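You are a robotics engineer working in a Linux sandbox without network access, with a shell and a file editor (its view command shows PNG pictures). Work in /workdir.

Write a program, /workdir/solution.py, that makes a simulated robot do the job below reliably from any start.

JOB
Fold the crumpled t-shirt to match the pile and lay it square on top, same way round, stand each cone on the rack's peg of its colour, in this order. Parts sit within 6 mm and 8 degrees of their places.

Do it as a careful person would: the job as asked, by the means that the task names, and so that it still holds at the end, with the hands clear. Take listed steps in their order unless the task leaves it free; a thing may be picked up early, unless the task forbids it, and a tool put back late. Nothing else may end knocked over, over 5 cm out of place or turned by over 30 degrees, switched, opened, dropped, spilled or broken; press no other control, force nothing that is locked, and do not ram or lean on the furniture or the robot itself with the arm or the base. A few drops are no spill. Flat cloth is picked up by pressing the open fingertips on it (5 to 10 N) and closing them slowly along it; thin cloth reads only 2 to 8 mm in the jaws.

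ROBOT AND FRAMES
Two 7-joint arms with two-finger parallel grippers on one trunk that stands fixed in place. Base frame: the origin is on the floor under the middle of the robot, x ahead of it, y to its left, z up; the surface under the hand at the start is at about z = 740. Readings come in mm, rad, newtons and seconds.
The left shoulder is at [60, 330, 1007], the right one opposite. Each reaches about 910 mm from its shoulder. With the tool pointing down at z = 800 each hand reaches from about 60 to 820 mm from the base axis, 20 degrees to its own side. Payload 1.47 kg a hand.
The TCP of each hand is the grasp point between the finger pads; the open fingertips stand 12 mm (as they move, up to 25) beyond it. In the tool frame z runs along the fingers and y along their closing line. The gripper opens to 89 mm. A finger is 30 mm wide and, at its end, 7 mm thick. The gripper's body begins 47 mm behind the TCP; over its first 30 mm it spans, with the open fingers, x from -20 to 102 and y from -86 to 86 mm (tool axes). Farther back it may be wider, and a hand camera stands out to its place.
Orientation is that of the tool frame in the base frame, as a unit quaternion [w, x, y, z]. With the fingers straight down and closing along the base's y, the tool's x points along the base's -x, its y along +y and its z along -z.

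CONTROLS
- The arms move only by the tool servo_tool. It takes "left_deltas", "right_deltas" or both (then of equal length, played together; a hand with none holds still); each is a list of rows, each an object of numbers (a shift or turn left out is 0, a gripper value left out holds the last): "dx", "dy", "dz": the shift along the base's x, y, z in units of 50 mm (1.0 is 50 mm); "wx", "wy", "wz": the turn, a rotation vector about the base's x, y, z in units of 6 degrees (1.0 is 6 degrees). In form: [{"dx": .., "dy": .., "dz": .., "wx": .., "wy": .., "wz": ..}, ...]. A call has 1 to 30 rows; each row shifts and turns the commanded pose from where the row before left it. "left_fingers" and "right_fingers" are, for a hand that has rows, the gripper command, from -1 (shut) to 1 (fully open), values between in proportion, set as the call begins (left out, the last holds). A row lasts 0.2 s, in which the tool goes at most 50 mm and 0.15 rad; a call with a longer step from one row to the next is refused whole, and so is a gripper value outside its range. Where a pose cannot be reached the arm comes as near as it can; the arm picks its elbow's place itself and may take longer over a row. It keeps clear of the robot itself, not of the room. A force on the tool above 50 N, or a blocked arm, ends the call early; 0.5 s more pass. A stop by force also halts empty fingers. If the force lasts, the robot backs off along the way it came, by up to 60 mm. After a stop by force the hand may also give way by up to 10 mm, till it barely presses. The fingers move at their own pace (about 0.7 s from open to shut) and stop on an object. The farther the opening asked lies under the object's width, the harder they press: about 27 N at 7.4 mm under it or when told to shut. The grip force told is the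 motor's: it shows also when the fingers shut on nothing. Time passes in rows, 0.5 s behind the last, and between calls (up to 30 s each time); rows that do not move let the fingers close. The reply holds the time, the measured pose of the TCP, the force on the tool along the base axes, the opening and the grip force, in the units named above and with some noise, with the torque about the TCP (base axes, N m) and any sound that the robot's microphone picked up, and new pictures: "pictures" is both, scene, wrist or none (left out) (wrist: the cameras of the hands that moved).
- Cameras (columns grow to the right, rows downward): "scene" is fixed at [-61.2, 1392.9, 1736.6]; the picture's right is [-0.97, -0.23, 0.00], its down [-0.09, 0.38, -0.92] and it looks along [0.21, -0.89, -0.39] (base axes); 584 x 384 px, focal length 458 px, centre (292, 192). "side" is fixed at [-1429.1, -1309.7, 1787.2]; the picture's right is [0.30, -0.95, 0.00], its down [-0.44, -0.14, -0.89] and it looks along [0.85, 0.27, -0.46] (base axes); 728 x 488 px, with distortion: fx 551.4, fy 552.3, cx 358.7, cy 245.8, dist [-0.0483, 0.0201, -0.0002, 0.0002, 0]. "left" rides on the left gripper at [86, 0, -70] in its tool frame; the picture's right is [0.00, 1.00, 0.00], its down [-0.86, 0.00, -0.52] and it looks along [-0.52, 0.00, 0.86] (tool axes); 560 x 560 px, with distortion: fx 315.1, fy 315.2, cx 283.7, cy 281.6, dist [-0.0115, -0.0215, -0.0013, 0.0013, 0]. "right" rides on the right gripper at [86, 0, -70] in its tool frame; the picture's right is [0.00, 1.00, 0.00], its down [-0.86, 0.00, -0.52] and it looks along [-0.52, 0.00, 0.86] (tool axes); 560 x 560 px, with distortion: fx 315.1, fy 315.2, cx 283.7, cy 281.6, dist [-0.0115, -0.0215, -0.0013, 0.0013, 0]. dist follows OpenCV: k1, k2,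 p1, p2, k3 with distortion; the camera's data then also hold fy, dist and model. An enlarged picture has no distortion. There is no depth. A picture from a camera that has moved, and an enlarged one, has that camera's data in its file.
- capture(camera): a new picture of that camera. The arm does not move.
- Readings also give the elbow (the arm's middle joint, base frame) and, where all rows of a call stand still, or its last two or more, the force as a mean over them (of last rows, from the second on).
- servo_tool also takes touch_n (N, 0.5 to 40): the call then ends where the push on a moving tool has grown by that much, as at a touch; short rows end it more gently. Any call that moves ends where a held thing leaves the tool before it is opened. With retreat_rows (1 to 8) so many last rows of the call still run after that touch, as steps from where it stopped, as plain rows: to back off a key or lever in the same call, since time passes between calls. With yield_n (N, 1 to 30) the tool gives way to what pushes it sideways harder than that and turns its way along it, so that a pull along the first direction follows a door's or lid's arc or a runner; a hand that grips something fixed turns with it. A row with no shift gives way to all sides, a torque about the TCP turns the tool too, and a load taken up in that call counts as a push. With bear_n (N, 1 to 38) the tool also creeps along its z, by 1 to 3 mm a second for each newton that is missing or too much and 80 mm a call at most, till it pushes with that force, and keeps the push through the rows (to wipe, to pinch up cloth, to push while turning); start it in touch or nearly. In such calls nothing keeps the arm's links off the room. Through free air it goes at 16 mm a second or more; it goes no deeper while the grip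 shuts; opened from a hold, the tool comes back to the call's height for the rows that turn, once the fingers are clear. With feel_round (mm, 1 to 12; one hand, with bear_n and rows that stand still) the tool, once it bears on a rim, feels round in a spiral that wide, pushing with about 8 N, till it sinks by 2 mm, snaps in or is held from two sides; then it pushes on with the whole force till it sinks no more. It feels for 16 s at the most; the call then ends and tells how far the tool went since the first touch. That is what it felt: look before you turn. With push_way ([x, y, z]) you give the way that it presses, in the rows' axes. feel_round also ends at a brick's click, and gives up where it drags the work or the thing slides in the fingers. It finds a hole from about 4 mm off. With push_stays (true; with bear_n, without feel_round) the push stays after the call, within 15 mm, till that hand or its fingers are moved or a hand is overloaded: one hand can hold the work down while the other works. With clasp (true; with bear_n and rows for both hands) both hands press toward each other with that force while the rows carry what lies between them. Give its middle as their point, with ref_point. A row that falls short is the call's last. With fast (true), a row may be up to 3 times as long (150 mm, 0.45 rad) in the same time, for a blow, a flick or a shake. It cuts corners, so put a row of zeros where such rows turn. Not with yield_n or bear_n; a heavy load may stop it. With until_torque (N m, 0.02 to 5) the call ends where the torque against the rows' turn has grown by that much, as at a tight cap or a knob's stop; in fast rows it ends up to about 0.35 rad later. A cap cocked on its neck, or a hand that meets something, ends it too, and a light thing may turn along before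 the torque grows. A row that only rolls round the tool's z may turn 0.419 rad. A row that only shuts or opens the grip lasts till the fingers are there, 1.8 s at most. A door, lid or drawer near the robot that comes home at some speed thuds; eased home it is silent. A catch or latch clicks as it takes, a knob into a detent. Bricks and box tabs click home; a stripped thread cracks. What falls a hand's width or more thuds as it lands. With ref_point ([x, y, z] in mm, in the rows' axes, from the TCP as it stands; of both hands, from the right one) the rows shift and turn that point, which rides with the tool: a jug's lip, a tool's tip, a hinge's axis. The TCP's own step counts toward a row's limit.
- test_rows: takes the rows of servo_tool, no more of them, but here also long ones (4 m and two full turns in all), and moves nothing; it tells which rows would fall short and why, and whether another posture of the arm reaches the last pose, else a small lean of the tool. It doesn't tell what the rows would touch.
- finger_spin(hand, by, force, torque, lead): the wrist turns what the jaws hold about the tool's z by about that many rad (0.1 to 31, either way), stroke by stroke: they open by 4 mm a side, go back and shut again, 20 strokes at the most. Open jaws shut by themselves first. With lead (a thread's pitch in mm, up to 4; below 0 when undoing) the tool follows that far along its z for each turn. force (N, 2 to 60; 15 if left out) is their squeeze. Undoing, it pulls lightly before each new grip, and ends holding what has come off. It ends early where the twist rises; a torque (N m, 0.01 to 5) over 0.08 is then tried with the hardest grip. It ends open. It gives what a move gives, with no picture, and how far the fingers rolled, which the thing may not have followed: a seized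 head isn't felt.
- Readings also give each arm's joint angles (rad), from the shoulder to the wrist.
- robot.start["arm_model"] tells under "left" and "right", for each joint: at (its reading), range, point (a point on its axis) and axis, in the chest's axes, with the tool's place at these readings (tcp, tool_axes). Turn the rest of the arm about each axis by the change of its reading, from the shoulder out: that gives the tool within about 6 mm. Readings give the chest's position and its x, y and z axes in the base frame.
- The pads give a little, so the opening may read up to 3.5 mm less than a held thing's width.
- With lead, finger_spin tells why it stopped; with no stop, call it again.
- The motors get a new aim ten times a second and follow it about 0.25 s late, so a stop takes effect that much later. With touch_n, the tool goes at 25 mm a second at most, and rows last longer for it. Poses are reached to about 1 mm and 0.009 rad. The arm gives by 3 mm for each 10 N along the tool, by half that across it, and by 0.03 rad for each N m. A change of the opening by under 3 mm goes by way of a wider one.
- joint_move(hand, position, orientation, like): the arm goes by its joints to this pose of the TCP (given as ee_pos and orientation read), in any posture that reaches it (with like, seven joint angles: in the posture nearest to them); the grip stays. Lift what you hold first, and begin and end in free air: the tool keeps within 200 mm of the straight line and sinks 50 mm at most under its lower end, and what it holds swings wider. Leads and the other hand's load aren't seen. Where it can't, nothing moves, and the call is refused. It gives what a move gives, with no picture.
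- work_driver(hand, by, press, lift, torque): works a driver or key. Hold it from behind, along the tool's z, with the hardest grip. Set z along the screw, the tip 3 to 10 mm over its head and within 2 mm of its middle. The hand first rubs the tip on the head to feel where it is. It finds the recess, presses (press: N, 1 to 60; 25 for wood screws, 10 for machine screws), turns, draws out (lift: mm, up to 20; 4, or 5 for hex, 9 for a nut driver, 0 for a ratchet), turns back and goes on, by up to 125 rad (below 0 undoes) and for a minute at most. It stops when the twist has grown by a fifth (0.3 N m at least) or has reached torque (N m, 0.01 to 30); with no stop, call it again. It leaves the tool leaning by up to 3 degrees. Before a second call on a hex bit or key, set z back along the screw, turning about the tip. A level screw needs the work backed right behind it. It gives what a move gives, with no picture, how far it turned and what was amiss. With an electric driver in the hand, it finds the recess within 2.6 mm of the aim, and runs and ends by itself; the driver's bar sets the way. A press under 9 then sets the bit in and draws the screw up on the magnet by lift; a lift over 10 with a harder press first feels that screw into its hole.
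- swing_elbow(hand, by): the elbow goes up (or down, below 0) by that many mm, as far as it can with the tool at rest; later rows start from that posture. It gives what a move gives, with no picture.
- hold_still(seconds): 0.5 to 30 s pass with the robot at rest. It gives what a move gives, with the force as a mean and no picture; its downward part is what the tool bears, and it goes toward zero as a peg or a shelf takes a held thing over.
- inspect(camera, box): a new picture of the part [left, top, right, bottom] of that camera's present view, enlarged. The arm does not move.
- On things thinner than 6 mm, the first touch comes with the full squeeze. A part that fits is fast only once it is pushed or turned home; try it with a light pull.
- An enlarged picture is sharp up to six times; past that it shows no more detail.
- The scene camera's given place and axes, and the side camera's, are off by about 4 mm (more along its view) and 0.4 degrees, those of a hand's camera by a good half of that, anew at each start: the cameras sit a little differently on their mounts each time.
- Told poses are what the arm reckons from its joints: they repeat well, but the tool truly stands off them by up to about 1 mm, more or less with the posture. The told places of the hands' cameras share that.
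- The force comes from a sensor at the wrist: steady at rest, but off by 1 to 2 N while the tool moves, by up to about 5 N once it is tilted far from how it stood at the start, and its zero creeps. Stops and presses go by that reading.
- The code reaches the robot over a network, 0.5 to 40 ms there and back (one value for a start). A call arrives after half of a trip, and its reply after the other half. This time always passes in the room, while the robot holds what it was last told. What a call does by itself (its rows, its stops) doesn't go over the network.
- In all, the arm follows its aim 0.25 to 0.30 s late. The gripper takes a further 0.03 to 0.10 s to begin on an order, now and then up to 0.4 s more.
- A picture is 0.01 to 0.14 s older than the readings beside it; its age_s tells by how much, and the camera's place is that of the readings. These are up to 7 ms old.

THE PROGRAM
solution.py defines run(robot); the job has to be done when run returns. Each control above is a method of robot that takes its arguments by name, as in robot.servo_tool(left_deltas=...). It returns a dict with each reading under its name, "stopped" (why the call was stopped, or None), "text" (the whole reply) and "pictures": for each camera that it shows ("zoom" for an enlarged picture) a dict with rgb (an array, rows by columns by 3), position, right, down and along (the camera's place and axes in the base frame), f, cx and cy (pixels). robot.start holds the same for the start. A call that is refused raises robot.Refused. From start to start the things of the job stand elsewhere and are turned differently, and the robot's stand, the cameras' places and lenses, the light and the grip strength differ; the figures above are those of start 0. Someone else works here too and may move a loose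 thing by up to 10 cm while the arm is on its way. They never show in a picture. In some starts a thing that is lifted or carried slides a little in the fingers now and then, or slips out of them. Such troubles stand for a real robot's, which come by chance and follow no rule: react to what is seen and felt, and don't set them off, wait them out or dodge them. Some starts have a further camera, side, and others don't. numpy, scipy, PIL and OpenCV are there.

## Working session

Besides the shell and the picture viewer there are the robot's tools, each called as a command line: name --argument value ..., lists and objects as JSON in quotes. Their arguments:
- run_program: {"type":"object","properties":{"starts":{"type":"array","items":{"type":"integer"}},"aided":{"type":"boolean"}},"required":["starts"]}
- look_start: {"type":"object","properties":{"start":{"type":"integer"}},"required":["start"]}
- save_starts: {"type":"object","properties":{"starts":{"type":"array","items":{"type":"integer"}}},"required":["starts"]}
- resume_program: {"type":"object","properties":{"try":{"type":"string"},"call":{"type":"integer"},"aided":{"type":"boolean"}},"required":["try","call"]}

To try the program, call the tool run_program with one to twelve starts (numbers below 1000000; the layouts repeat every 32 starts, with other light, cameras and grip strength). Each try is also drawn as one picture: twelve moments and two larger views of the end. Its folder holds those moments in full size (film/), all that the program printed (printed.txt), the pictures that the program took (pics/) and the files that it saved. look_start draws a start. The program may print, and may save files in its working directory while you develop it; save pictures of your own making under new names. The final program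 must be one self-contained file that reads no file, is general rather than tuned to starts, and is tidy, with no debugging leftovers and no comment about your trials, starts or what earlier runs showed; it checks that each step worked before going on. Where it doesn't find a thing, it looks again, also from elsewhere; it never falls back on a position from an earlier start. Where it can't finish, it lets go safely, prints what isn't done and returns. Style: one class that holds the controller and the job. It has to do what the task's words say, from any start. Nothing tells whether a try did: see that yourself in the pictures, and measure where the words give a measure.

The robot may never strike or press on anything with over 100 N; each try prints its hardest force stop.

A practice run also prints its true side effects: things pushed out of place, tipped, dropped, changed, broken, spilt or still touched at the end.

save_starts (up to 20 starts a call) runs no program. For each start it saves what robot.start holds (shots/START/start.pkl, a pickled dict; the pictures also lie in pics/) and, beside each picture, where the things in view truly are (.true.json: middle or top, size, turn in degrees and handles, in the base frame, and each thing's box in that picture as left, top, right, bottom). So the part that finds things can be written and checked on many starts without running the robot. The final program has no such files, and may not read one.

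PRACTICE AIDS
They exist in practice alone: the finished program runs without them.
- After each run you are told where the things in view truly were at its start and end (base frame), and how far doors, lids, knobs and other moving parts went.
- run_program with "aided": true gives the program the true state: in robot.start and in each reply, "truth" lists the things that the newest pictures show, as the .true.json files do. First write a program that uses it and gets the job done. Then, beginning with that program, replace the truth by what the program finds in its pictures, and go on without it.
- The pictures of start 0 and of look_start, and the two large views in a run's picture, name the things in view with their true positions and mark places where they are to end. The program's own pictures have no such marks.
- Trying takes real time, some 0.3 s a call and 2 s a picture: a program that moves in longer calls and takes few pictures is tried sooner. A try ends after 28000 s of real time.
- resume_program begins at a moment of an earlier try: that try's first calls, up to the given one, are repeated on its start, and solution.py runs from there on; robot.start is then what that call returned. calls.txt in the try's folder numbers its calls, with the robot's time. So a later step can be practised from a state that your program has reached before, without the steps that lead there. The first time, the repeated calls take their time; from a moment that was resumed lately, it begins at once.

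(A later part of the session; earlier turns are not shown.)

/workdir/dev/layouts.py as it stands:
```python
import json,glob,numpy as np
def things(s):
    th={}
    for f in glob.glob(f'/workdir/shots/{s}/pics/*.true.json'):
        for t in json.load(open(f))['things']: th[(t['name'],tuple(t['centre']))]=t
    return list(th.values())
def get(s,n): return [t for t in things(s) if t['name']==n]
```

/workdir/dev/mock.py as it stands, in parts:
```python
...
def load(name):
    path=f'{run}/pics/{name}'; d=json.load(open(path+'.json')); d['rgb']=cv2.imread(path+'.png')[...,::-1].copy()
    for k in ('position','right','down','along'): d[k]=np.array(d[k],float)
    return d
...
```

```bash
cd /workdir && python3 - <<'E'
import sys; sys.path.insert(0,'dev')
import numpy as np, math
from layouts import get
rows=[]
for s in range(32):
    t=get(s,'folded teal t-shirt') or get(s,'t-shirt board')
    if not t: print('none',s); continue
    t=max(t,key=lambda u:u['centre'][2])
    c=np.array(t['centre'][:2]); a=math.radians(t['yaw']+90)
    u=np.array([math.cos(a),math.sin(a)]); v=np.array([-u[1],u[0]])
    S=np.array([60,-330,1007])
    d=lambda p,z: np.linalg.norm(np.r_[p,z]-S)
    rows.append((d(c+u*90-v*75,822),s,c,t['yaw']+90,d(c-u*95-v*75,822),d(c-v*75,822),d(c+u*90-v*75,1010)))
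for r in sorted(rows,key=lambda r:r[0]): print(r[1],r[2],round(r[3]),'far %.0f near %.0f mid %.0f farhigh %.0f'%(r[0],r[4],r[5],r[6]))
import pickle
st=pickle.load(open('shots/0/start.pkl','rb'))
for k,v in st['arm_model']['right'].items(): print(k,v)
E
```

```text
none 27
none 28
9 [369. 164.] 5 far 617 near 502 mid 556 farhigh 589
13 [417. 111.] 7 far 620 near 484 mid 550 farhigh 592
4 [421. 113.] 6 far 622 near 488 mid 553 farhigh 594
6 [469. 159.] -7 far 661 near 556 mid 605 farhigh 634
15 [469. 139.] 10 far 681 near 534 mid 607 farhigh 655
25 [412. 290.] -3 far 720 near 633 mid 673 farhigh 696
22 [417. 324.] -14 far 727 near 678 mid 698 farhigh 703
20 [456. 241.] 9 far 736 near 604 mid 669 farhigh 713
2 [428. 299.] -3 far 736 near 648 mid 688 farhigh 713
7 [392. 326.] -2 far 738 near 656 mid 693 farhigh 714
19 [368. 324.] 6 far 738 near 638 mid 685 farhigh 715
29 [515. 191.] 9 far 745 near 600 mid 672 farhigh 722
24 [494. 258.] 1 far 758 near 642 mid 698 farhigh 735
23 [464. 323.] -10 far 763 near 691 mid 723 farhigh 740
0 [410. 373.] -1 far 787 near 704 mid 742 farhigh 765
3 [473. 330.] -3 far 787 near 694 mid 738 farhigh 765
8 [457. 350.] -2 far 794 near 703 mid 746 farhigh 773
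17 [453. 357.] 0 far 801 near 705 mid 750 farhigh 780
26 [452. 369.] 6 far 822 near 711 mid 764 farhigh 801
31 [403. 436.] -6 far 824 near 764 mid 790 farhigh 803
10 [387. 447.] -2 far 833 near 764 mid 795 farhigh 812
11 [350. 471.] -3 far 834 near 778 mid 802 farhigh 813
16 [464. 365.] 13 far 840 near 709 mid 773 farhigh 819
14 [420. 408.] 10 far 842 near 729 mid 784 farhigh 822
1 [360. 468.] 5 far 852 near 768 mid 807 farhigh 832
18 [469. 447.] -13 far 855 near 806 mid 827 farhigh 835
5 [481. 430.] 3 far 880 near 778 mid 827 farhigh 861
12 [430. 485.] -4 far 883 near 815 mid 846 farhigh 863
21 [421. 486.] 13 far 913 near 798 mid 854 farhigh 894
30 [378. 578.] 5 far 956 near 876 mid 913 farhigh 938
at [1.3453, -0.64036, -0.7676, 2.13105, -0.42953, 1.50849, -2.42705]
range [[-3.05433, 3.05433], [-2.02458, 2.05949], [-3.05433, 3.05433], [-0.05236, 3.15905], [-3.05433, 3.05433], [-1.65806, 3.10669], [-3.05433, 3.05433]]
point [[60.0, -330.0, 0.0], [60.0, -330.0, 0.0], [20.9, -500.6, 235.0], [63.2, -479.2, 257.5], [345.7, -276.6, 306.7], [345.7, -276.6, 306.7], [403.2, -226.8, 209.7]]
axis [[0.0, 0.0, 1.0], [-0.9747, 0.2235, 0.0], [-0.1335, -0.5823, 0.8019], [-0.5769, 0.7036, 0.4149], [0.7536, 0.6544, -0.0619], [-0.6557, 0.755, -0.0009], [0.001, -0.0004, -1.0]]
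slides [False, False, False, False, False, False, False]
tcp [403.3, -226.8, 59.9]
tool_axes [[-1.0, -0.0005, -0.001], [-0.0005, 1.0, -0.0004], [0.001, -0.0004, -1.0]]
```

```bash
cd /workdir && python3 - <<'E'
import cv2, numpy as np
rows=[]
for n in ['c_lay1','d_lay2','e_half']:
    row=[]
    for s in [1,14,24,13]:
        im=cv2.imread(f'runs/014_start{s}/{n}.png')
        row.append(cv2.resize(im[20:580,20:580],(480,480)))
    rows.append(np.hstack(row))
cv2.imwrite('dev/v.jpg',np.vstack(rows),[1,90])
E
for s in 1 14 24 13; do echo start $s; awk '/== c_lay1/{f=1} /== d_lay2/{f=0} f' runs/014_start$s/log.txt | sed -n '4,12p' | cut -c1-150 | sed 's/ J[-0-9.,]*//g'; done; grep -h "^pile" runs/009_start2[78]/log.txt | head; python3 - <<'E'
import pickle
for s in (27,28):
    d=pickle.load(open(f'/workdir/runs/009_start{s}/data.pkl','rb'))
    print(s,[(t['centre'],t['yaw']) for t in d['pile'][1] if 'folded' in t['name']][:1])
E
```

```text
start 1
#32 se2 t65 | L 358,220,768 y280 l-0,-0 w24.2 F-2,1,8 | R 405,-39,768 y-260 l0,-0 w23.8 F-0,-1,6  
#33 se1 t70 | L 359,220,768 y281 l0,0 w5.1 F-0,-1,6 | R 405,-38,768 y-260 l1,-0 w2.0 F0,-0,6  
#34 se3 t72 | L 357,222,779 y281 l0,0 w1.6 F0,-0,-0 | R 404,-40,778 y-260 l0,0 w1.6 F0,0,0  
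#35 se16 t76 | L 200,243,1220 y270 l-0,-6 w1.6 F0,-0,-0 | R 200,-14,1220 y-270 l-0,6 w1.6 F-0,0,-1  
#36 se3 t77 | L 200,250,1220 y270 l0,-6 w1.6 F0,-0,-0 | R 200,-21,1220 y-270 l0,6 w1.6 F0,0,-0  
#37 se3 t79 | L 200,254,1220 y270 l0,-6 w1.6 F0,-0,0 | R 200,-25,1221 y-270 l0,6 w1.6 F0,1,-0  
#38 se3 t80 | L 201,258,1221 y270 l-0,-6 w1.6 F0,-1,-0 | R 200,-30,1220 y-270 l-0,6 w1.6 F0,1,-0  
#39 se3 t81 | L 200,262,1220 y270 l0,-6 w1.6 F0,-2,-0 | R 200,-33,1221 y-270 l-0,6 w1.6 F0,2,-0  
#40 se16 t85 | L 670,262,771 y270 l0,-6 w1.6 F-0,-2,2 | R 670,-34,771 y-270 l0,6 w2.0 F-0,2,1  
start 14
#33 se2 t64 | L 396,158,768 y278 l0,0 w24.0 F-2,1,8 | R 434,-112,767 y-262 l0,0 w24.0 F-1,-2,7  
#34 se1 t70 | L 396,159,767 y278 l0,-0 w1.7 F0,-0,5 | R 434,-112,767 y-262 l0,0 w4.8 F1,-0,6  
#35 se3 t71 | L 395,159,778 y278 l0,-0 w1.7 F-0,0,-0 | R 432,-112,778 y-262 l0,0 w4.3 F0,-0,-0  
#36 se16 t75 | L 201,177,1220 y270 l-0,-5 w1.7 F-0,0,-0 | R 200,-92,1220 y-270 l-0,6 w4.3 F0,-0,-0  
#37 se3 t76 | L 200,182,1220 y270 l0,-6 w1.7 F-0,0,-0 | R 201,-98,1221 y-270 l-0,6 w4.3 F0,-0,-1  
#38 se3 t77 | L 201,187,1221 y270 l-0,-6 w1.7 F-0,0,-0 | R 200,-102,1220 y-270 l-0,6 w4.3 F0,0,-1  
#39 se3 t79 | L 200,190,1220 y270 l-0,-6 w1.7 F-0,-0,-0 | R 200,-106,1220 y-270 l1,5 w4.3 F0,0,-1  
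#40 se16 t82 | L 686,191,771 y270 l0,-6 w1.7 F-0,-0,1 | R 685,-106,771 y-270 l-0,6 w4.8 F-1,0,2  
#41 se1 t84 | L 685,191,771 y270 l0,-6 w15.6 F0,0,0 | R 685,-106,771 y-270 l-0,6 w16.1 F0,-1,0  
start 24
#34 se2 t69 | L 503,12,767 y281 l0,0 w24.0 F-1,0,5 | R 552,-253,768 y-260 l-0,-0 w23.7 F-0,0,5  
#35 se1 t74 | L 504,12,767 y280 l-0,-0 w3.3 F0,0,5 | R 552,-253,768 y-260 l0,-0 w4.5 F0,1,5  
#36 se3 t76 | L 501,11,778 y280 l-0,-0 w3.3 F0,-0,-0 | R 552,-254,779 y-260 l-0,-0 w3.9 F0,0,0  
#37 se16 t80 | L 303,40,1220 y270 l0,-5 w3.3 F0,-0,-1 | R 303,-222,1221 y-270 l-0,6 w3.9 F0,0,0  
#38 se3 t81 | L 303,48,1221 y270 l0,-6 w3.3 F0,-0,-1 | R 304,-230,1221 y-270 l-0,6 w3.9 F0,0,-0  
#39 se3 t83 | L 304,52,1220 y270 l-0,-6 w3.3 F-0,-0,-0 | R 303,-234,1220 y-270 l0,6 w3.9 F0,1,-0  
#40 se3 t84 | L 303,56,1220 y270 l-0,-6 w3.3 F0,-1,-0 | R 304,-238,1220 y-270 l-0,6 w3.9 F0,1,-0  
#41 se3 t85 | L 303,60,1220 y270 l0,-6 w3.3 F0,-2,-1 | R 303,-242,1221 y-270 l-0,6 w3.9 F-0,2,-0  
#42 se15 t88 | L 782,62,772 y270 l13,-11 w3.3 F-0,-2,1 | R 787,-241,773 y-270 l5,6 w4.5 F-0,1,2  
start 13
#34 se2 t72 | L 395,-142,766 y279 l0,0 w24.0 F-0,2,7 | R 433,-402,767 y-261 l0,-0 w23.6 F-1,0,5  
#35 se1 t73 | L 396,-142,767 y278 l0,-0 w3.2 F1,-0,6 | R 434,-403,767 y-261 l0,-0 w2.4 F0,-0,5  
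#36 se3 t75 | L 392,-141,776 y278 l-0,0 w3.2 F0,-0,-0 | R 432,-402,779 y-262 l0,-0 w2.4 F-0,0,0  
#37 se16 t78 | L 202,-119,1220 y270 l0,-6 w3.2 F0,-0,-1 | R 202,-378,1221 y-270 l-0,6 w2.4 F-0,0,-0  
#38 se3 t80 | L 202,-112,1220 y270 l0,-6 w3.2 F-0,-1,-1 | R 202,-384,1220 y-270 l0,6 w2.4 F-0,0,-0  
#39 se3 t81 | L 201,-109,1220 y270 l0,-6 w3.2 F0,-1,-0 | R 202,-388,1220 y-270 l-0,6 w2.4 F-0,0,-0  
#40 se3 t82 | L 202,-105,1221 y270 l0,-6 w3.2 F-0,-2,-1 | R 202,-392,1220 y-270 l0,6 w2.4 F-0,2,0  
#41 se16 t86 | L 682,-102,772 y270 l8,-12 w3.2 F-0,-1,2 | R 688,-391,772 y-270 l0,6 w2.4 F-1,1,3  
#42 se1 t87 | L 683,-102,771 y270 l8,-12 w16.4 F0,-0,1 | R 686,-392,770 y-270 l0,5 w15.6 F0,0,0  
27 [([408.0, 477.0, 798.0], -91.0)]Traceback (most recent call last):
  File "<stdin>", line 3, in <module>
FileNotFoundError: [Errno 2] No such file or directory: '/workdir/runs/009_start28/data.pkl'
```

View /workdir/dev/v.jpg

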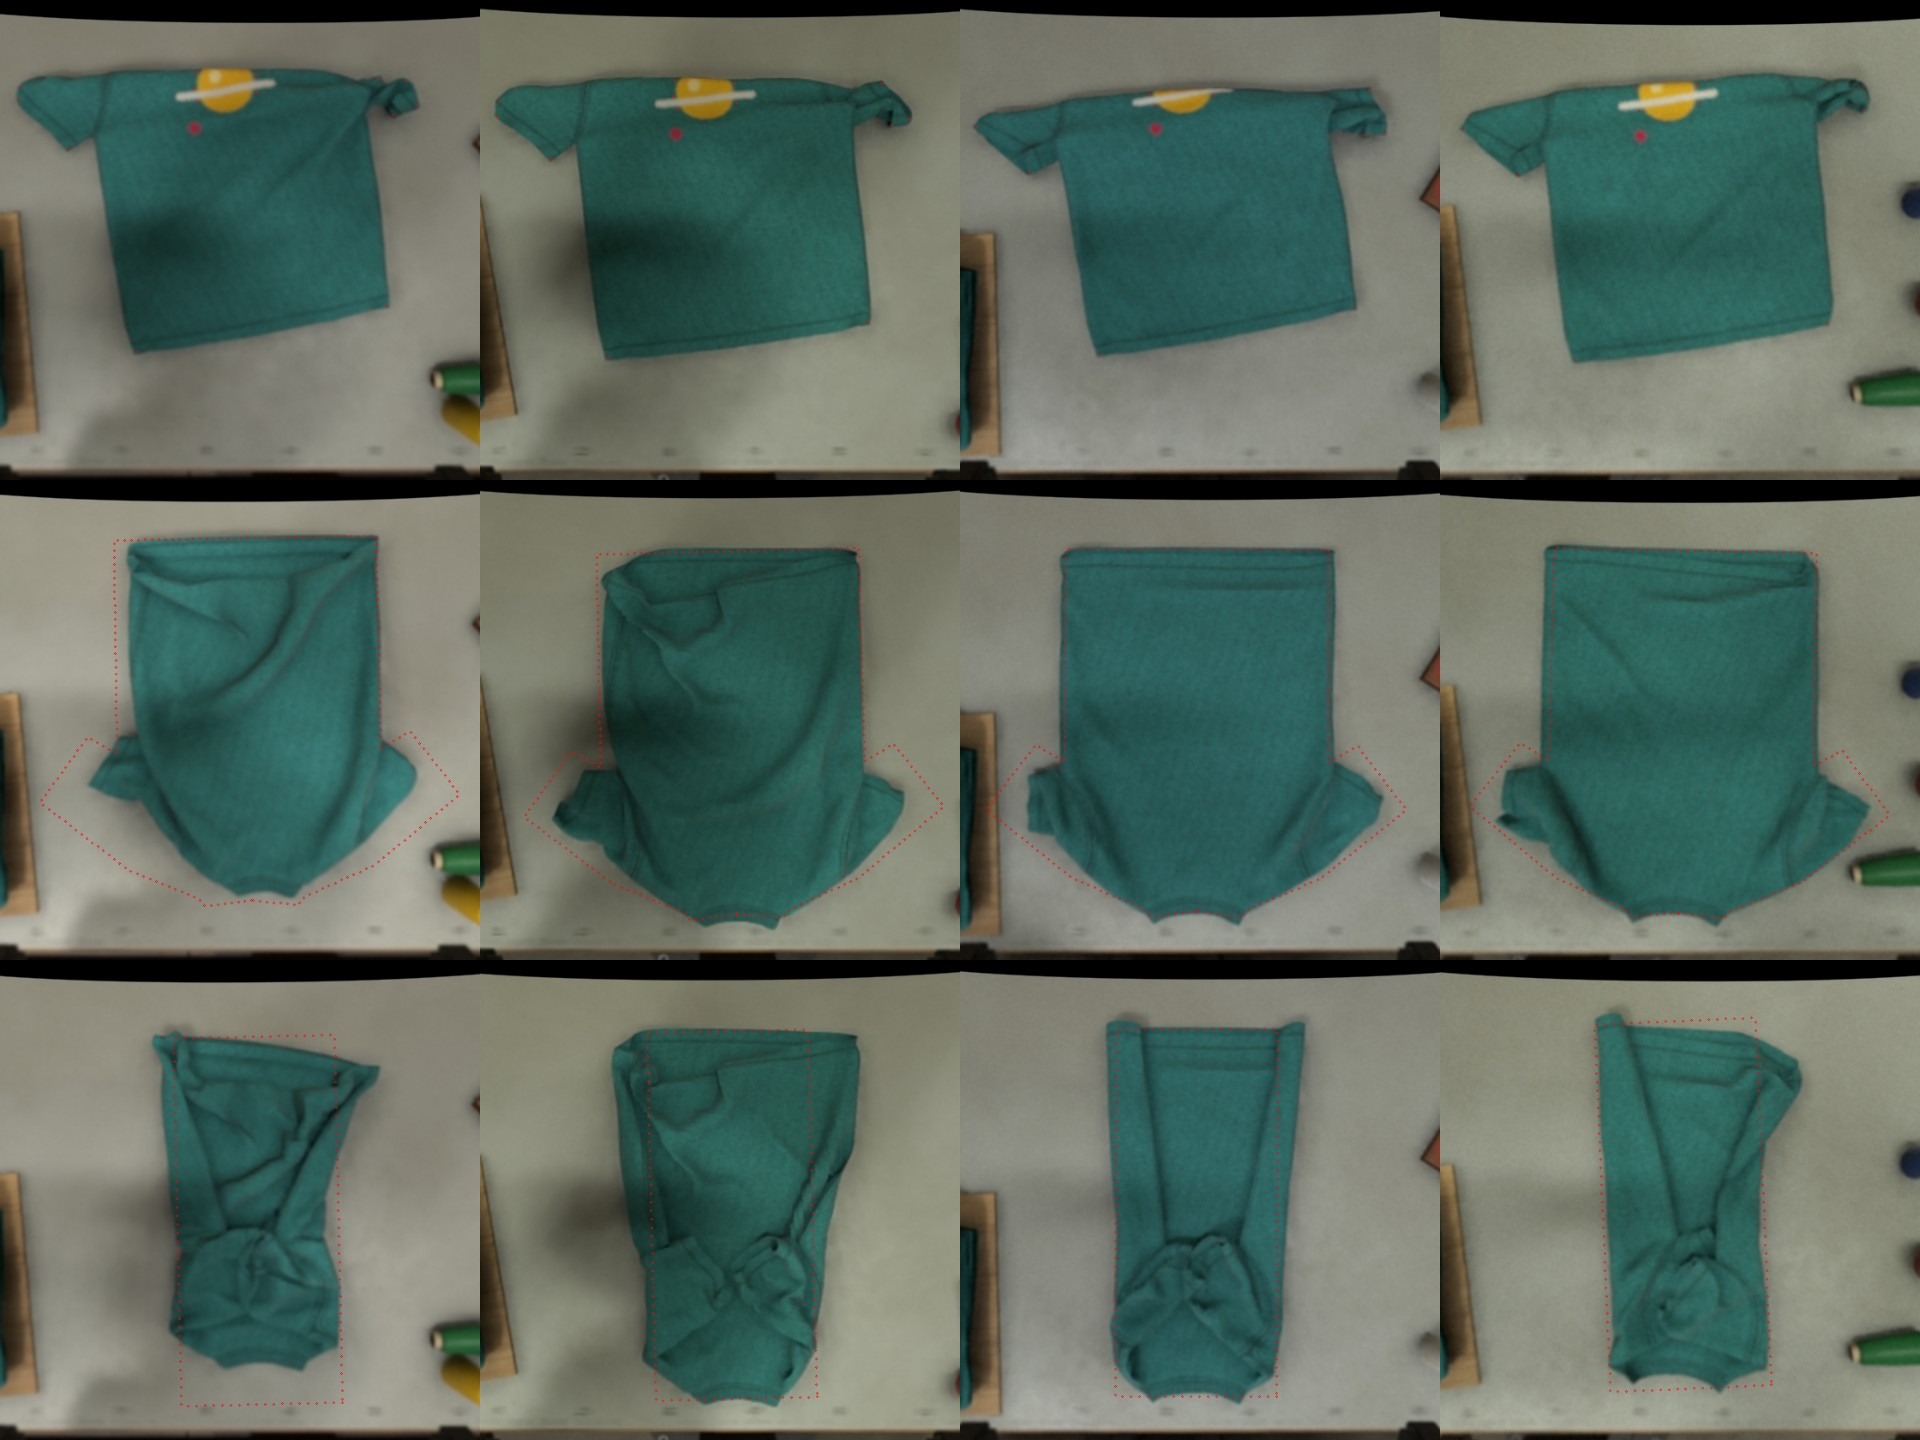

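```bash
cd /workdir && cat dev/pinches.py; python3 dev/pinches.py 014 | cut -c1-200; python3 dev/pinches.py 011 | cut -c1-200;  python3 dev/pinches.py 010 | cut -c1-200; grep -n "hem_depth" exp/e6.py exp/e7.py; cat runs/009_start28/printed.txt | tail -5; cat src/20_cam.py src/30_cloth_vision.py exp/dbg.py
```

```text
import sys,glob,re
for pre in sys.argv[1:]:
  for run in sorted(glob.glob(f'/workdir/runs/{pre}_start*')):
    try: L=[l for l in open(run+'/log.txt') if l.startswith('#')]
    except: continue
    hist={'L':[],'R':[]}; out=[]
    for l in L:
        t=int(re.search(r' t(\d+)',l)[1])
        for m in re.finditer(r'\| ([LR]) (-?\d+),(-?\d+),(-?\d+) .*? w([\d.]+) F(-?\d+),(-?\d+),(-?\d+)',l):
            hist[m[1]].append((t,int(m[4]),float(m[5]),int(m[8])))
    for h,H in hist.items():
        for a,b,c in zip(H,H[1:],H[2:]):
            if a[2]>20 and b[2]<12 and b[1]<800: out.append((b[0],f'{h}{b[0]-a[0]}s {b[2]:.1f}>{c[2]:.1f}' + ('!' if c[2]<0.7 or c[2]>12 else '')))
    print(run[-11:].split('/')[-1],' | '.join(o[1] for o in sorted(out)))
014_start1 L2s 2.3>2.3 | L6s 2.3>2.3 | R6s 4.7>4.3 | L5s 5.1>1.6 | R5s 2.0>1.6 | L1s 2.3>2.3 | R1s 2.3>2.3 | L6s 3.1>2.7 | R1s 3.5>3.5 | L5s 5.9>2.7 | R2s 4.3>4.3 | L6s 3.5>3.5 | R6s 2.7>2.3 | L2s 7.4
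014_start11 L2s 2.7>2.7 | L1s 1.5>1.5 | R1s 2.7>2.7
014_start12 L1s 2.3>2.3 | L0s 2.1>1.7 | R0s 3.6>3.6
014_start13 L5s 6.0>2.8 | L6s 2.0>2.0 | R6s 4.0>3.6 | L1s 3.2>3.2 | R1s 2.4>2.4 | L1s 2.8>2.8 | R1s 2.8>2.8 | L6s 4.4>4.0 | R2s 2.8>2.8 | L6s 5.6>3.6 | R5s 3.6>2.0 | L1s 3.6>3.2 | R1s 3.2>3.2 | L7s 6.
014_start14 L6s 4.8>2.9 | L2s 2.4>2.4 | R2s 2.9>2.9 | L6s 1.7>1.7 | R6s 4.8>4.3 | L6s 4.1>1.9 | R2s 2.4>1.9 | L1s 1.9>1.9 | R2s 3.1>3.1 | L1s 2.9>2.9 | R1s 3.1>3.1 | L3s 4.3>4.3
014_start17 L1s 3.0>3.0 | L2s 1.5>1.5 | R2s 1.9>1.9
014_start2 L6s 6.0>3.1 | L6s 4.0>2.4 | R6s 6.8>6.8 | L1s 3.1>3.1 | R1s 2.9>2.9 | L5s 2.4>2.4 | R5s 5.2>4.0 | L2s 2.9>2.9 | R6s 6.5>3.1 | L2s 4.8>4.8 | R1s 4.3>4.0 | L6s 3.1>0.0! | R6s 2.9>2.4 | L6s 2.
014_start22 L6s 5.6>2.4 | L5s 2.4>2.4 | R5s 4.4>2.8
014_start24 L2s 2.4>2.4 | L5s 2.1>2.1 | R5s 5.7>2.4 | L5s 3.3>3.3 | R5s 4.5>3.9 | L2s 2.4>2.4 | R1s 2.4>2.4 | L1s 3.6>3.6 | R5s 4.5>2.4 | L6s 2.7>2.7 | R6s 3.6>3.6 | L7s 4.8>4.5
014_start5 L1s 2.8>2.8 | L2s 2.0>2.0 | R2s 2.8>2.4 | L5s 3.6>3.2 | R5s 5.2>2.0 | L1s 4.3>4.3 | R1s 2.4>2.4 | L6s 6.4>6.0 | R1s 2.0>2.0 | L1s 0.0>0.0! | L5s 2.4>2.4 | R5s 6.9>6.0 | L5s 3.6>3.6 | R5s 3.
014_start8 L1s 2.4>2.4 | L6s 2.4>2.4 | R6s 5.2>3.6
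014_start9 L1s 2.7>2.7 | L2s 2.1>2.1 | R2s 2.1>2.1 | L6s 3.6>3.1 | R6s 4.8>2.1 | L6s 3.1>3.1 | R6s 4.0>3.6 | L1s 3.1>2.7 | R6s 6.7>2.3 | L6s 4.8>4.8 | R1s 2.3>2.1 | L5s 2.3>2.3 | R5s 3.6>3.1 | L1s 4.4
011_start1 L2s 2.7>2.3 | L6s 2.3>2.0 | R6s 2.7>2.3 | L1s 1.6>1.6 | R1s 1.6>1.6 | L2s 2.3>2.3 | R2s 0.0>33.9! | R1s 0.0>46.0! | R1s 0.0>16.0!
011_start11 L6s 5.6>3.2 | L1s 2.0>1.5 | R1s 2.7>2.7 | L6s 2.4>2.4 | R6s 3.6>3.2 | L2s 2.0>2.0 | R6s 5.3>3.2 | L5s 5.3>4.8 | R2s 2.4>2.4 | L1s 2.0>2.0 | R1s 2.7>2.7 | L6s 5.3>4.8
011_start12 L1s 2.3>2.3 | L5s 2.1>2.1 | R5s 4.4>2.3
011_start13 L1s 2.8>2.8 | L2s 2.0>2.0 | R2s 1.6>1.6 | L1s 2.8>2.8 | R1s 2.4>2.4 | L6s 5.2>3.2 | R6s 4.0>2.0 | L2s 2.4>2.0 | R2s 1.6>1.6
011_start14 L6s 5.5>2.9 | L5s 2.4>1.9 | R5s 4.3>4.1 | L1s 3.6>3.1 | R1s 2.4>2.4 | L5s 5.3>3.6 | R2s 2.9>2.9 | L6s 4.1>4.1 | R5s 4.1>3.6 | L1s 1.7>1.7 | R1s 1.7>1.7 | L3s 7.7>6.7
011_start17 L2s 3.0>3.0 | L6s 1.9>1.5 | R6s 3.0>2.2 | L1s 3.7>3.7 | R1s 3.3>3.3 | L6s 4.4>3.7 | R1s 3.3>3.3 | L2s 2.2>1.9 | R1s 1.5>1.5 | L1s 2.2>2.2 | R1s 1.5>1.5 | L5s 7.8>7.0
011_start2 L6s 6.5>3.1 | L1s 2.4>1.9 | R1s 1.6>0.0!
011_start22 L6s 6.4>3.2 | L2s 2.4>2.0 | R2s 2.0>2.0 | L6s 4.8>4.4 | R6s 2.4>2.4 | L6s 5.6>5.2 | R6s 4.0>3.6 | L2s 4.4>4.0 | R1s 2.0>2.0 | L6s 3.2>3.2 | R6s 2.4>2.4 | L2s 4.8>4.8
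011_start24 L1s 2.4>2.4 | L5s 1.5>1.2 | R5s 2.4>2.4 | L6s 2.4>2.4 | R6s 3.9>3.9 | L2s 3.3>2.7 | R1s 0.0>33.9! | R1s 0.0>45.6! | R2s 0.0>15.6!
011_start5 L1s 2.4>2.4 | L2s 1.5>1.5 | R2s 2.4>2.0
011_start8 L0s 2.4>2.4 | L2s 2.0>2.0 | R2s 2.8>2.4
011_start9 L5s 4.8>4.0 | L2s 2.1>1.7 | R2s 2.1>2.1 | L1s 2.7>2.7 | R1s 2.7>2.7 | L6s 4.0>2.7 | R5s 3.6>1.7 | L2s 2.1>2.1 | R2s 2.1>2.1 | L2s 2.1>2.1 | R2s 1.7>1.7 | L2s 3.1>3.1
010_start11 
010_start14 
010_start22 
010_start5 
010_start8 
010_start9 
exp/e6.py:5:    j.hem_depth = [11, 7, 11, 14, 7, 11][var]
  File "solution.py", line 232, in run
    pile = [t for t in T if 'folded' in t['name']][0]['centre']
           ~~~~~~~~~~~~~~~~~~~~~~~~~~~~~~~~~~~~~~~^^^
IndexError: list index out of range
    # ---- cameras ----

    @staticmethod
    def project(picture, points):
        """The pixels at which a picture shows points of the base frame."""
        ray = np.asarray(points, float) - picture["position"]
        depth = np.maximum(ray @ picture["along"], 1e-3)
        x, y = ray @ picture["right"] / depth, ray @ picture["down"] / depth
        if "dist" in picture:
            k1, k2, p1, p2, k3 = picture["dist"]
            r2 = np.minimum(x * x + y * y, 2.2)
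            gain = 1 + r2 * (k1 + r2 * (k2 + r2 * k3))
            x, y = (x * gain + 2 * p1 * x * y + p2 * (r2 + 2 * x * x),
                    y * gain + 2 * p2 * x * y + p1 * (r2 + 2 * y * y))
        return np.stack([picture["cx"] + picture["f"] * x - 0.5,
                         picture["cy"] + picture.get("fy", picture["f"]) * y - 0.5], -1)

    @staticmethod
    def rays(picture, pixels):
        """The directions in the base frame in which pixels look."""
        pixels = np.asarray(pixels, float)
        flat = pixels.reshape(-1, 1, 2) + 0.5
        lens = np.array([[picture["f"], 0, picture["cx"]], [0, picture.get("fy", picture["f"]), picture["cy"]], [0, 0, 1]])
        xy = cv2.undistortPoints(flat, lens, np.asarray(picture.get("dist", np.zeros(5)), float)).reshape(pixels.shape)
        rays = xy[..., :1] * picture["right"] + xy[..., 1:] * picture["down"] + picture["along"]
        return rays / np.linalg.norm(rays, axis=-1, keepdims=True)

    def on_plane(self, picture, pixels, z):
        rays = self.rays(picture, pixels)
        return picture["position"] + rays * ((z - picture["position"][2]) / rays[..., 2:])

    def top_view(self, picture, centre, half, z, step=1.0):
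        """The picture laid on a level plane, rows running along x and columns along y."""
        offsets = np.arange(-half, half, step)
        x, y = np.meshgrid(centre[0] + offsets, centre[1] + offsets, indexing="ij")
        pixels = self.project(picture, np.dstack([x, y, np.full_like(x, z)])).astype(np.float32)
        return cv2.remap(picture["rgb"], pixels[..., 0], pixels[..., 1], cv2.INTER_LINEAR)


    def look_at(self, spot, height=1190.0, hand=None):
        """A picture from above a spot, by the hand that gets there best."""
        hand = hand or ("left" if spot[1] > 0 else "right")
        yaw = SIDE[hand] * math.pi
        pose = np.array([min(spot[0] - 64.0, self.edge + 420.0), spot[1], height, yaw, 0.27, 0.0])
        while stretch_of(hand, pose) > 630.0:
            pose[:2] += unit(SHOULDER[hand][:2] - pose[:2]) * 10
        self.travel({hand: pose}, fingers={hand: FULL_OPEN})
        return self.call("capture", camera=hand)["pictures"][hand]

    # ---- seeing cloth ----

    @staticmethod
    def teal(rgb):
        red, green, blue = cv2.split(cv2.GaussianBlur(rgb.astype(np.float32), (0, 0), 0.9))
        cool = (green + blue) / 2
        return ((cool - red) / (cool + red + 10) > 0.17) & (abs(green - blue) < 0.3 * cool + 3) & (cool > 22)

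    @staticmethod
    def yellow(rgb):
        red, green, blue = cv2.split(cv2.GaussianBlur(rgb.astype(np.float32), (0, 0), 0.9))
        return (blue < 0.45 * green) & (green > 0.6 * red) & (green < 1.05 * red) & (red > 60)

    @staticmethod
    def blobs(mask, least):
        """The connected parts of a mask with their holes filled, the largest first."""
        count, labels, stats, _ = cv2.connectedComponentsWithStats(mask.astype(np.uint8), connectivity=4)
        order = 1 + np.argsort(-stats[1:, cv2.CC_STAT_AREA])
        return [ndimage.binary_fill_holes(labels == k) for k in order if stats[k, cv2.CC_STAT_AREA] >= least]

    @staticmethod
    def corners(outline, reach=11, least=0.6):
        """The indices at which an outline, one point a millimetre and anticlockwise, turns sharply outward."""
        before = outline - np.roll(outline, reach, 0)
        after = np.roll(outline, -reach, 0) - outline
        turn = np.arctan2(before[:, 0] * after[:, 1] - before[:, 1] * after[:, 0], (before * after).sum(1))
        turn = ndimage.gaussian_filter1d(turn, 1.0, mode="wrap")
        return np.flatnonzero((turn > least) & (turn == ndimage.maximum_filter1d(turn, 2 * reach + 1, mode="wrap")))

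    @staticmethod
    def outline(mask, origin):
        """The outline of a top view's mask in the base frame, one point a millimetre and anticlockwise."""
        contours = cv2.findContours(mask.astype(np.uint8), cv2.RETR_EXTERNAL, cv2.CHAIN_APPROX_NONE)[0]
        points = max(contours, key=cv2.contourArea)[:, 0, ::-1].astype(np.float32)
        if cv2.contourArea(points, True) < 0:
            points = points[::-1]
        points = ndimage.gaussian_filter1d(points.astype(float), 1.0, axis=0, mode="wrap")
        return resampled(points, 1.0) + origin

    def straight_sides(self, outline, shortest, longest, bow=0.07):
        """The pairs of corners, in anticlockwise order, that a straight stretch of such a length joins."""
        found = []
        for a, b in itertools.permutations(self.corners(outline), 2):
            length = np.linalg.norm(outline[b] - outline[a])
            stretch = np.roll(outline, -a, 0)[:(b - a) % len(outline)] - outline[a]
            if shortest < length < longest and len(stretch) < 1.15 * length:
                if abs(stretch @ across(unit(outline[b] - outline[a]))).max() < bow * length:
                    found.append((outline[a], outline[b]))
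        return found

    def pile_in(self, picture, near):
        """The middle of the pile's top shirt and the way its collar points, or None."""
        top = self.top_view(picture, near, 420, PILE_TOP)
        printed = self.yellow(top)
        for blob in self.blobs(self.teal(top) | printed, 20000):
            if (blob & printed).sum() > 900:
                points = self.outline(blob, near - 420)
                centre, size, angle = cv2.minAreaRect(points.astype(np.float32))
                way = heading(math.radians(angle + (90 if size[0] < size[1] else 0)))
                motif = np.argwhere(blob & printed).mean(0) + near - 420
                if abs(sorted(size) - PILE_SIZE[::-1]).max() < 60:
                    return np.array(centre), way * np.sign((centre - motif) @ way)
        return None

    def front_edge(self, picture, y):
        """The x of the table's front edge beside the line through this y."""
        middle = np.array([picture["position"][0] - 150.0, y])
        grey = self.top_view(picture, middle, 250, TABLE).astype(float).sum(2)
        rows = np.median(grey[:, 210:290], axis=1)
        rise = np.log(rows[6:330] + 30) - np.log(rows[:324] + 30)
        return middle[0] - 249 + np.flatnonzero(rise >= min(0.22, rise.max())).max()

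    def pile_box(self, margin):
        centre, way = self.pile
        half = PILE_SIZE / 2 + margin
        return np.array([[*(centre + a * half[0] * way + b * half[1] * across(way)), z]
                         for a in (-1, 1) for b in (-1, 1) for z in (TABLE + 8, PILE_TOP)])

    def shirt_in(self, picture, z=TABLE + 3):
        """The outline of the loose shirt on the table, or None."""
        rgb = picture["rgb"].copy()
        hull = cv2.convexHull(self.project(picture, self.pile_box(10.0)).clip(-3000, 3000).astype(np.int32))
        cv2.fillConvexPoly(rgb, hull, (0, 0, 0))
        middle = np.array([self.edge + 380.0, picture["position"][1]])
        top = self.top_view({**picture, "rgb": rgb}, middle, 480, z)
        found = self.blobs(self.teal(top), 9000)
        return self.outline(found[0], middle - 480) if found else None

    def find_shirt(self, near):
        """The outline of the loose shirt, seen from about above it; it is looked for elsewhere if need be."""
        spots = [np.array(near, float)] + [np.array([self.edge + 380.0, self.pile[0][1] - dy]) for dy in (300, 0, 600)]
        for spot in spots:
            outline = self.shirt_in(self.look_at(spot))
            if outline is not None:
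                middle = (outline.min(0) + outline.max(0)) / 2
                if np.linalg.norm(middle - spot) > 130:
                    better = self.shirt_in(self.look_at(middle))
                    return outline if better is None else better
                return outline
        raise Trouble("the shirt is nowhere to be seen")

    @staticmethod
    def fit_shirt(outline, origin, angle):
        """Lays the flat shirt's pattern on an outline: the middle of its collar and the way to its hem."""
        pattern = resampled(SHIRT, 6.0)
        pattern = pattern[abs(pattern[:, 1]) < 158]
        tree = spatial.cKDTree(outline)

        def gaps(guess):
            way = heading(guess[2] / 200)
            return tree.query(guess[:2] + pattern @ np.array([way, across(way)]))[0]

        guess = np.array([*origin, angle * 200])
        for scale in (20.0, 4.0):
            guess = optimize.minimize(lambda g: np.log1p((gaps(g) / scale) ** 2).sum(), guess, method="Nelder-Mead",
                                      options={"initial_simplex": guess + np.vstack([np.zeros(3), np.eye(3) * scale]),
                                               "xatol": 0.3, "fatol": 0.3}).x
        return guess[:2], heading(guess[2] / 200)

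    def collar_in(self, outline):
        """The indices of the collar's two points on an outline, in anticlockwise order, or None."""
        pattern = resampled(SHIRT, 3.0)
        pattern = pattern[(pattern[:, 0] < 30)]
        tree, best = spatial.cKDTree(outline), (5.0, None)
        for a, b in itertools.permutations(self.corners(outline, 8, 0.5), 2):
            if 85 < np.linalg.norm(outline[b] - outline[a]) < 125 and (b - a) % len(outline) < 140:
                side = unit(outline[b] - outline[a])
                gaps = tree.query((outline[a] + outline[b]) / 2 + pattern @ np.array([across(side), side]))[0]
                middle = (outline[(a + (b - a) % len(outline) // 2) % len(outline)] - outline[a]) @ across(side)
                if middle > 2.0:
                    best = min(best, (np.minimum(gaps, 12.0).mean(), (a, b)), key=lambda choice: choice[0])
        return best[1]

import time as _time
_T0 = _time.time()
_LOG = open('log.txt', 'w')
def log(*a):
    print(*a, file=_LOG, flush=True)
_call = Job.call
def _dbg_call(self, control, **a):
    t = _time.time()
    r = _call(self, control, **a)
    self.ncall = getattr(self, 'ncall', 0) + 1
    if control != 'test_rows':
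        n = max([len(v) for k, v in a.items() if k.endswith('deltas')] + [0])
        s = '#%d %s%d t%.0f' % (self.ncall, control[:2], n, self.state['time'])
        for h in HANDS:
            if h + '_deltas' in a or a.get('hand') == h:
                p = self.pose(h)
                s += ' | %s %.0f,%.0f,%.0f y%.0f l%.0f,%.0f w%.1f F%.0f,%.0f,%.0f J%.1f,%.1f,%.1f' % (h[0].upper(), *p[:3], *np.degrees(p[3:]), self.opening(h), *self.state[h + '_ft_force'], *self.state[h + '_joint angles'][:3])
        extra = [l for l in r['text'].split('\n') if not l.startswith(('time', 'left_', 'right_', 'chest', 'left joints', 'right joints')) and 'it has an f' not in l]
        log(s, 'STOP ' + str(r['stopped'])[:90] if r['stopped'] else '', [e.replace(' hand out of reach, approached as far as the arm can', ' SHORT')[:100] for e in extra if not e.startswith(('stop', 'taken'))] or '')
    return r
Job.call = _dbg_call
def truth(j, name='teal t-shirt'):
    for t in j.state.get('truth', []):
        if t['name'] == name:
            return t
```

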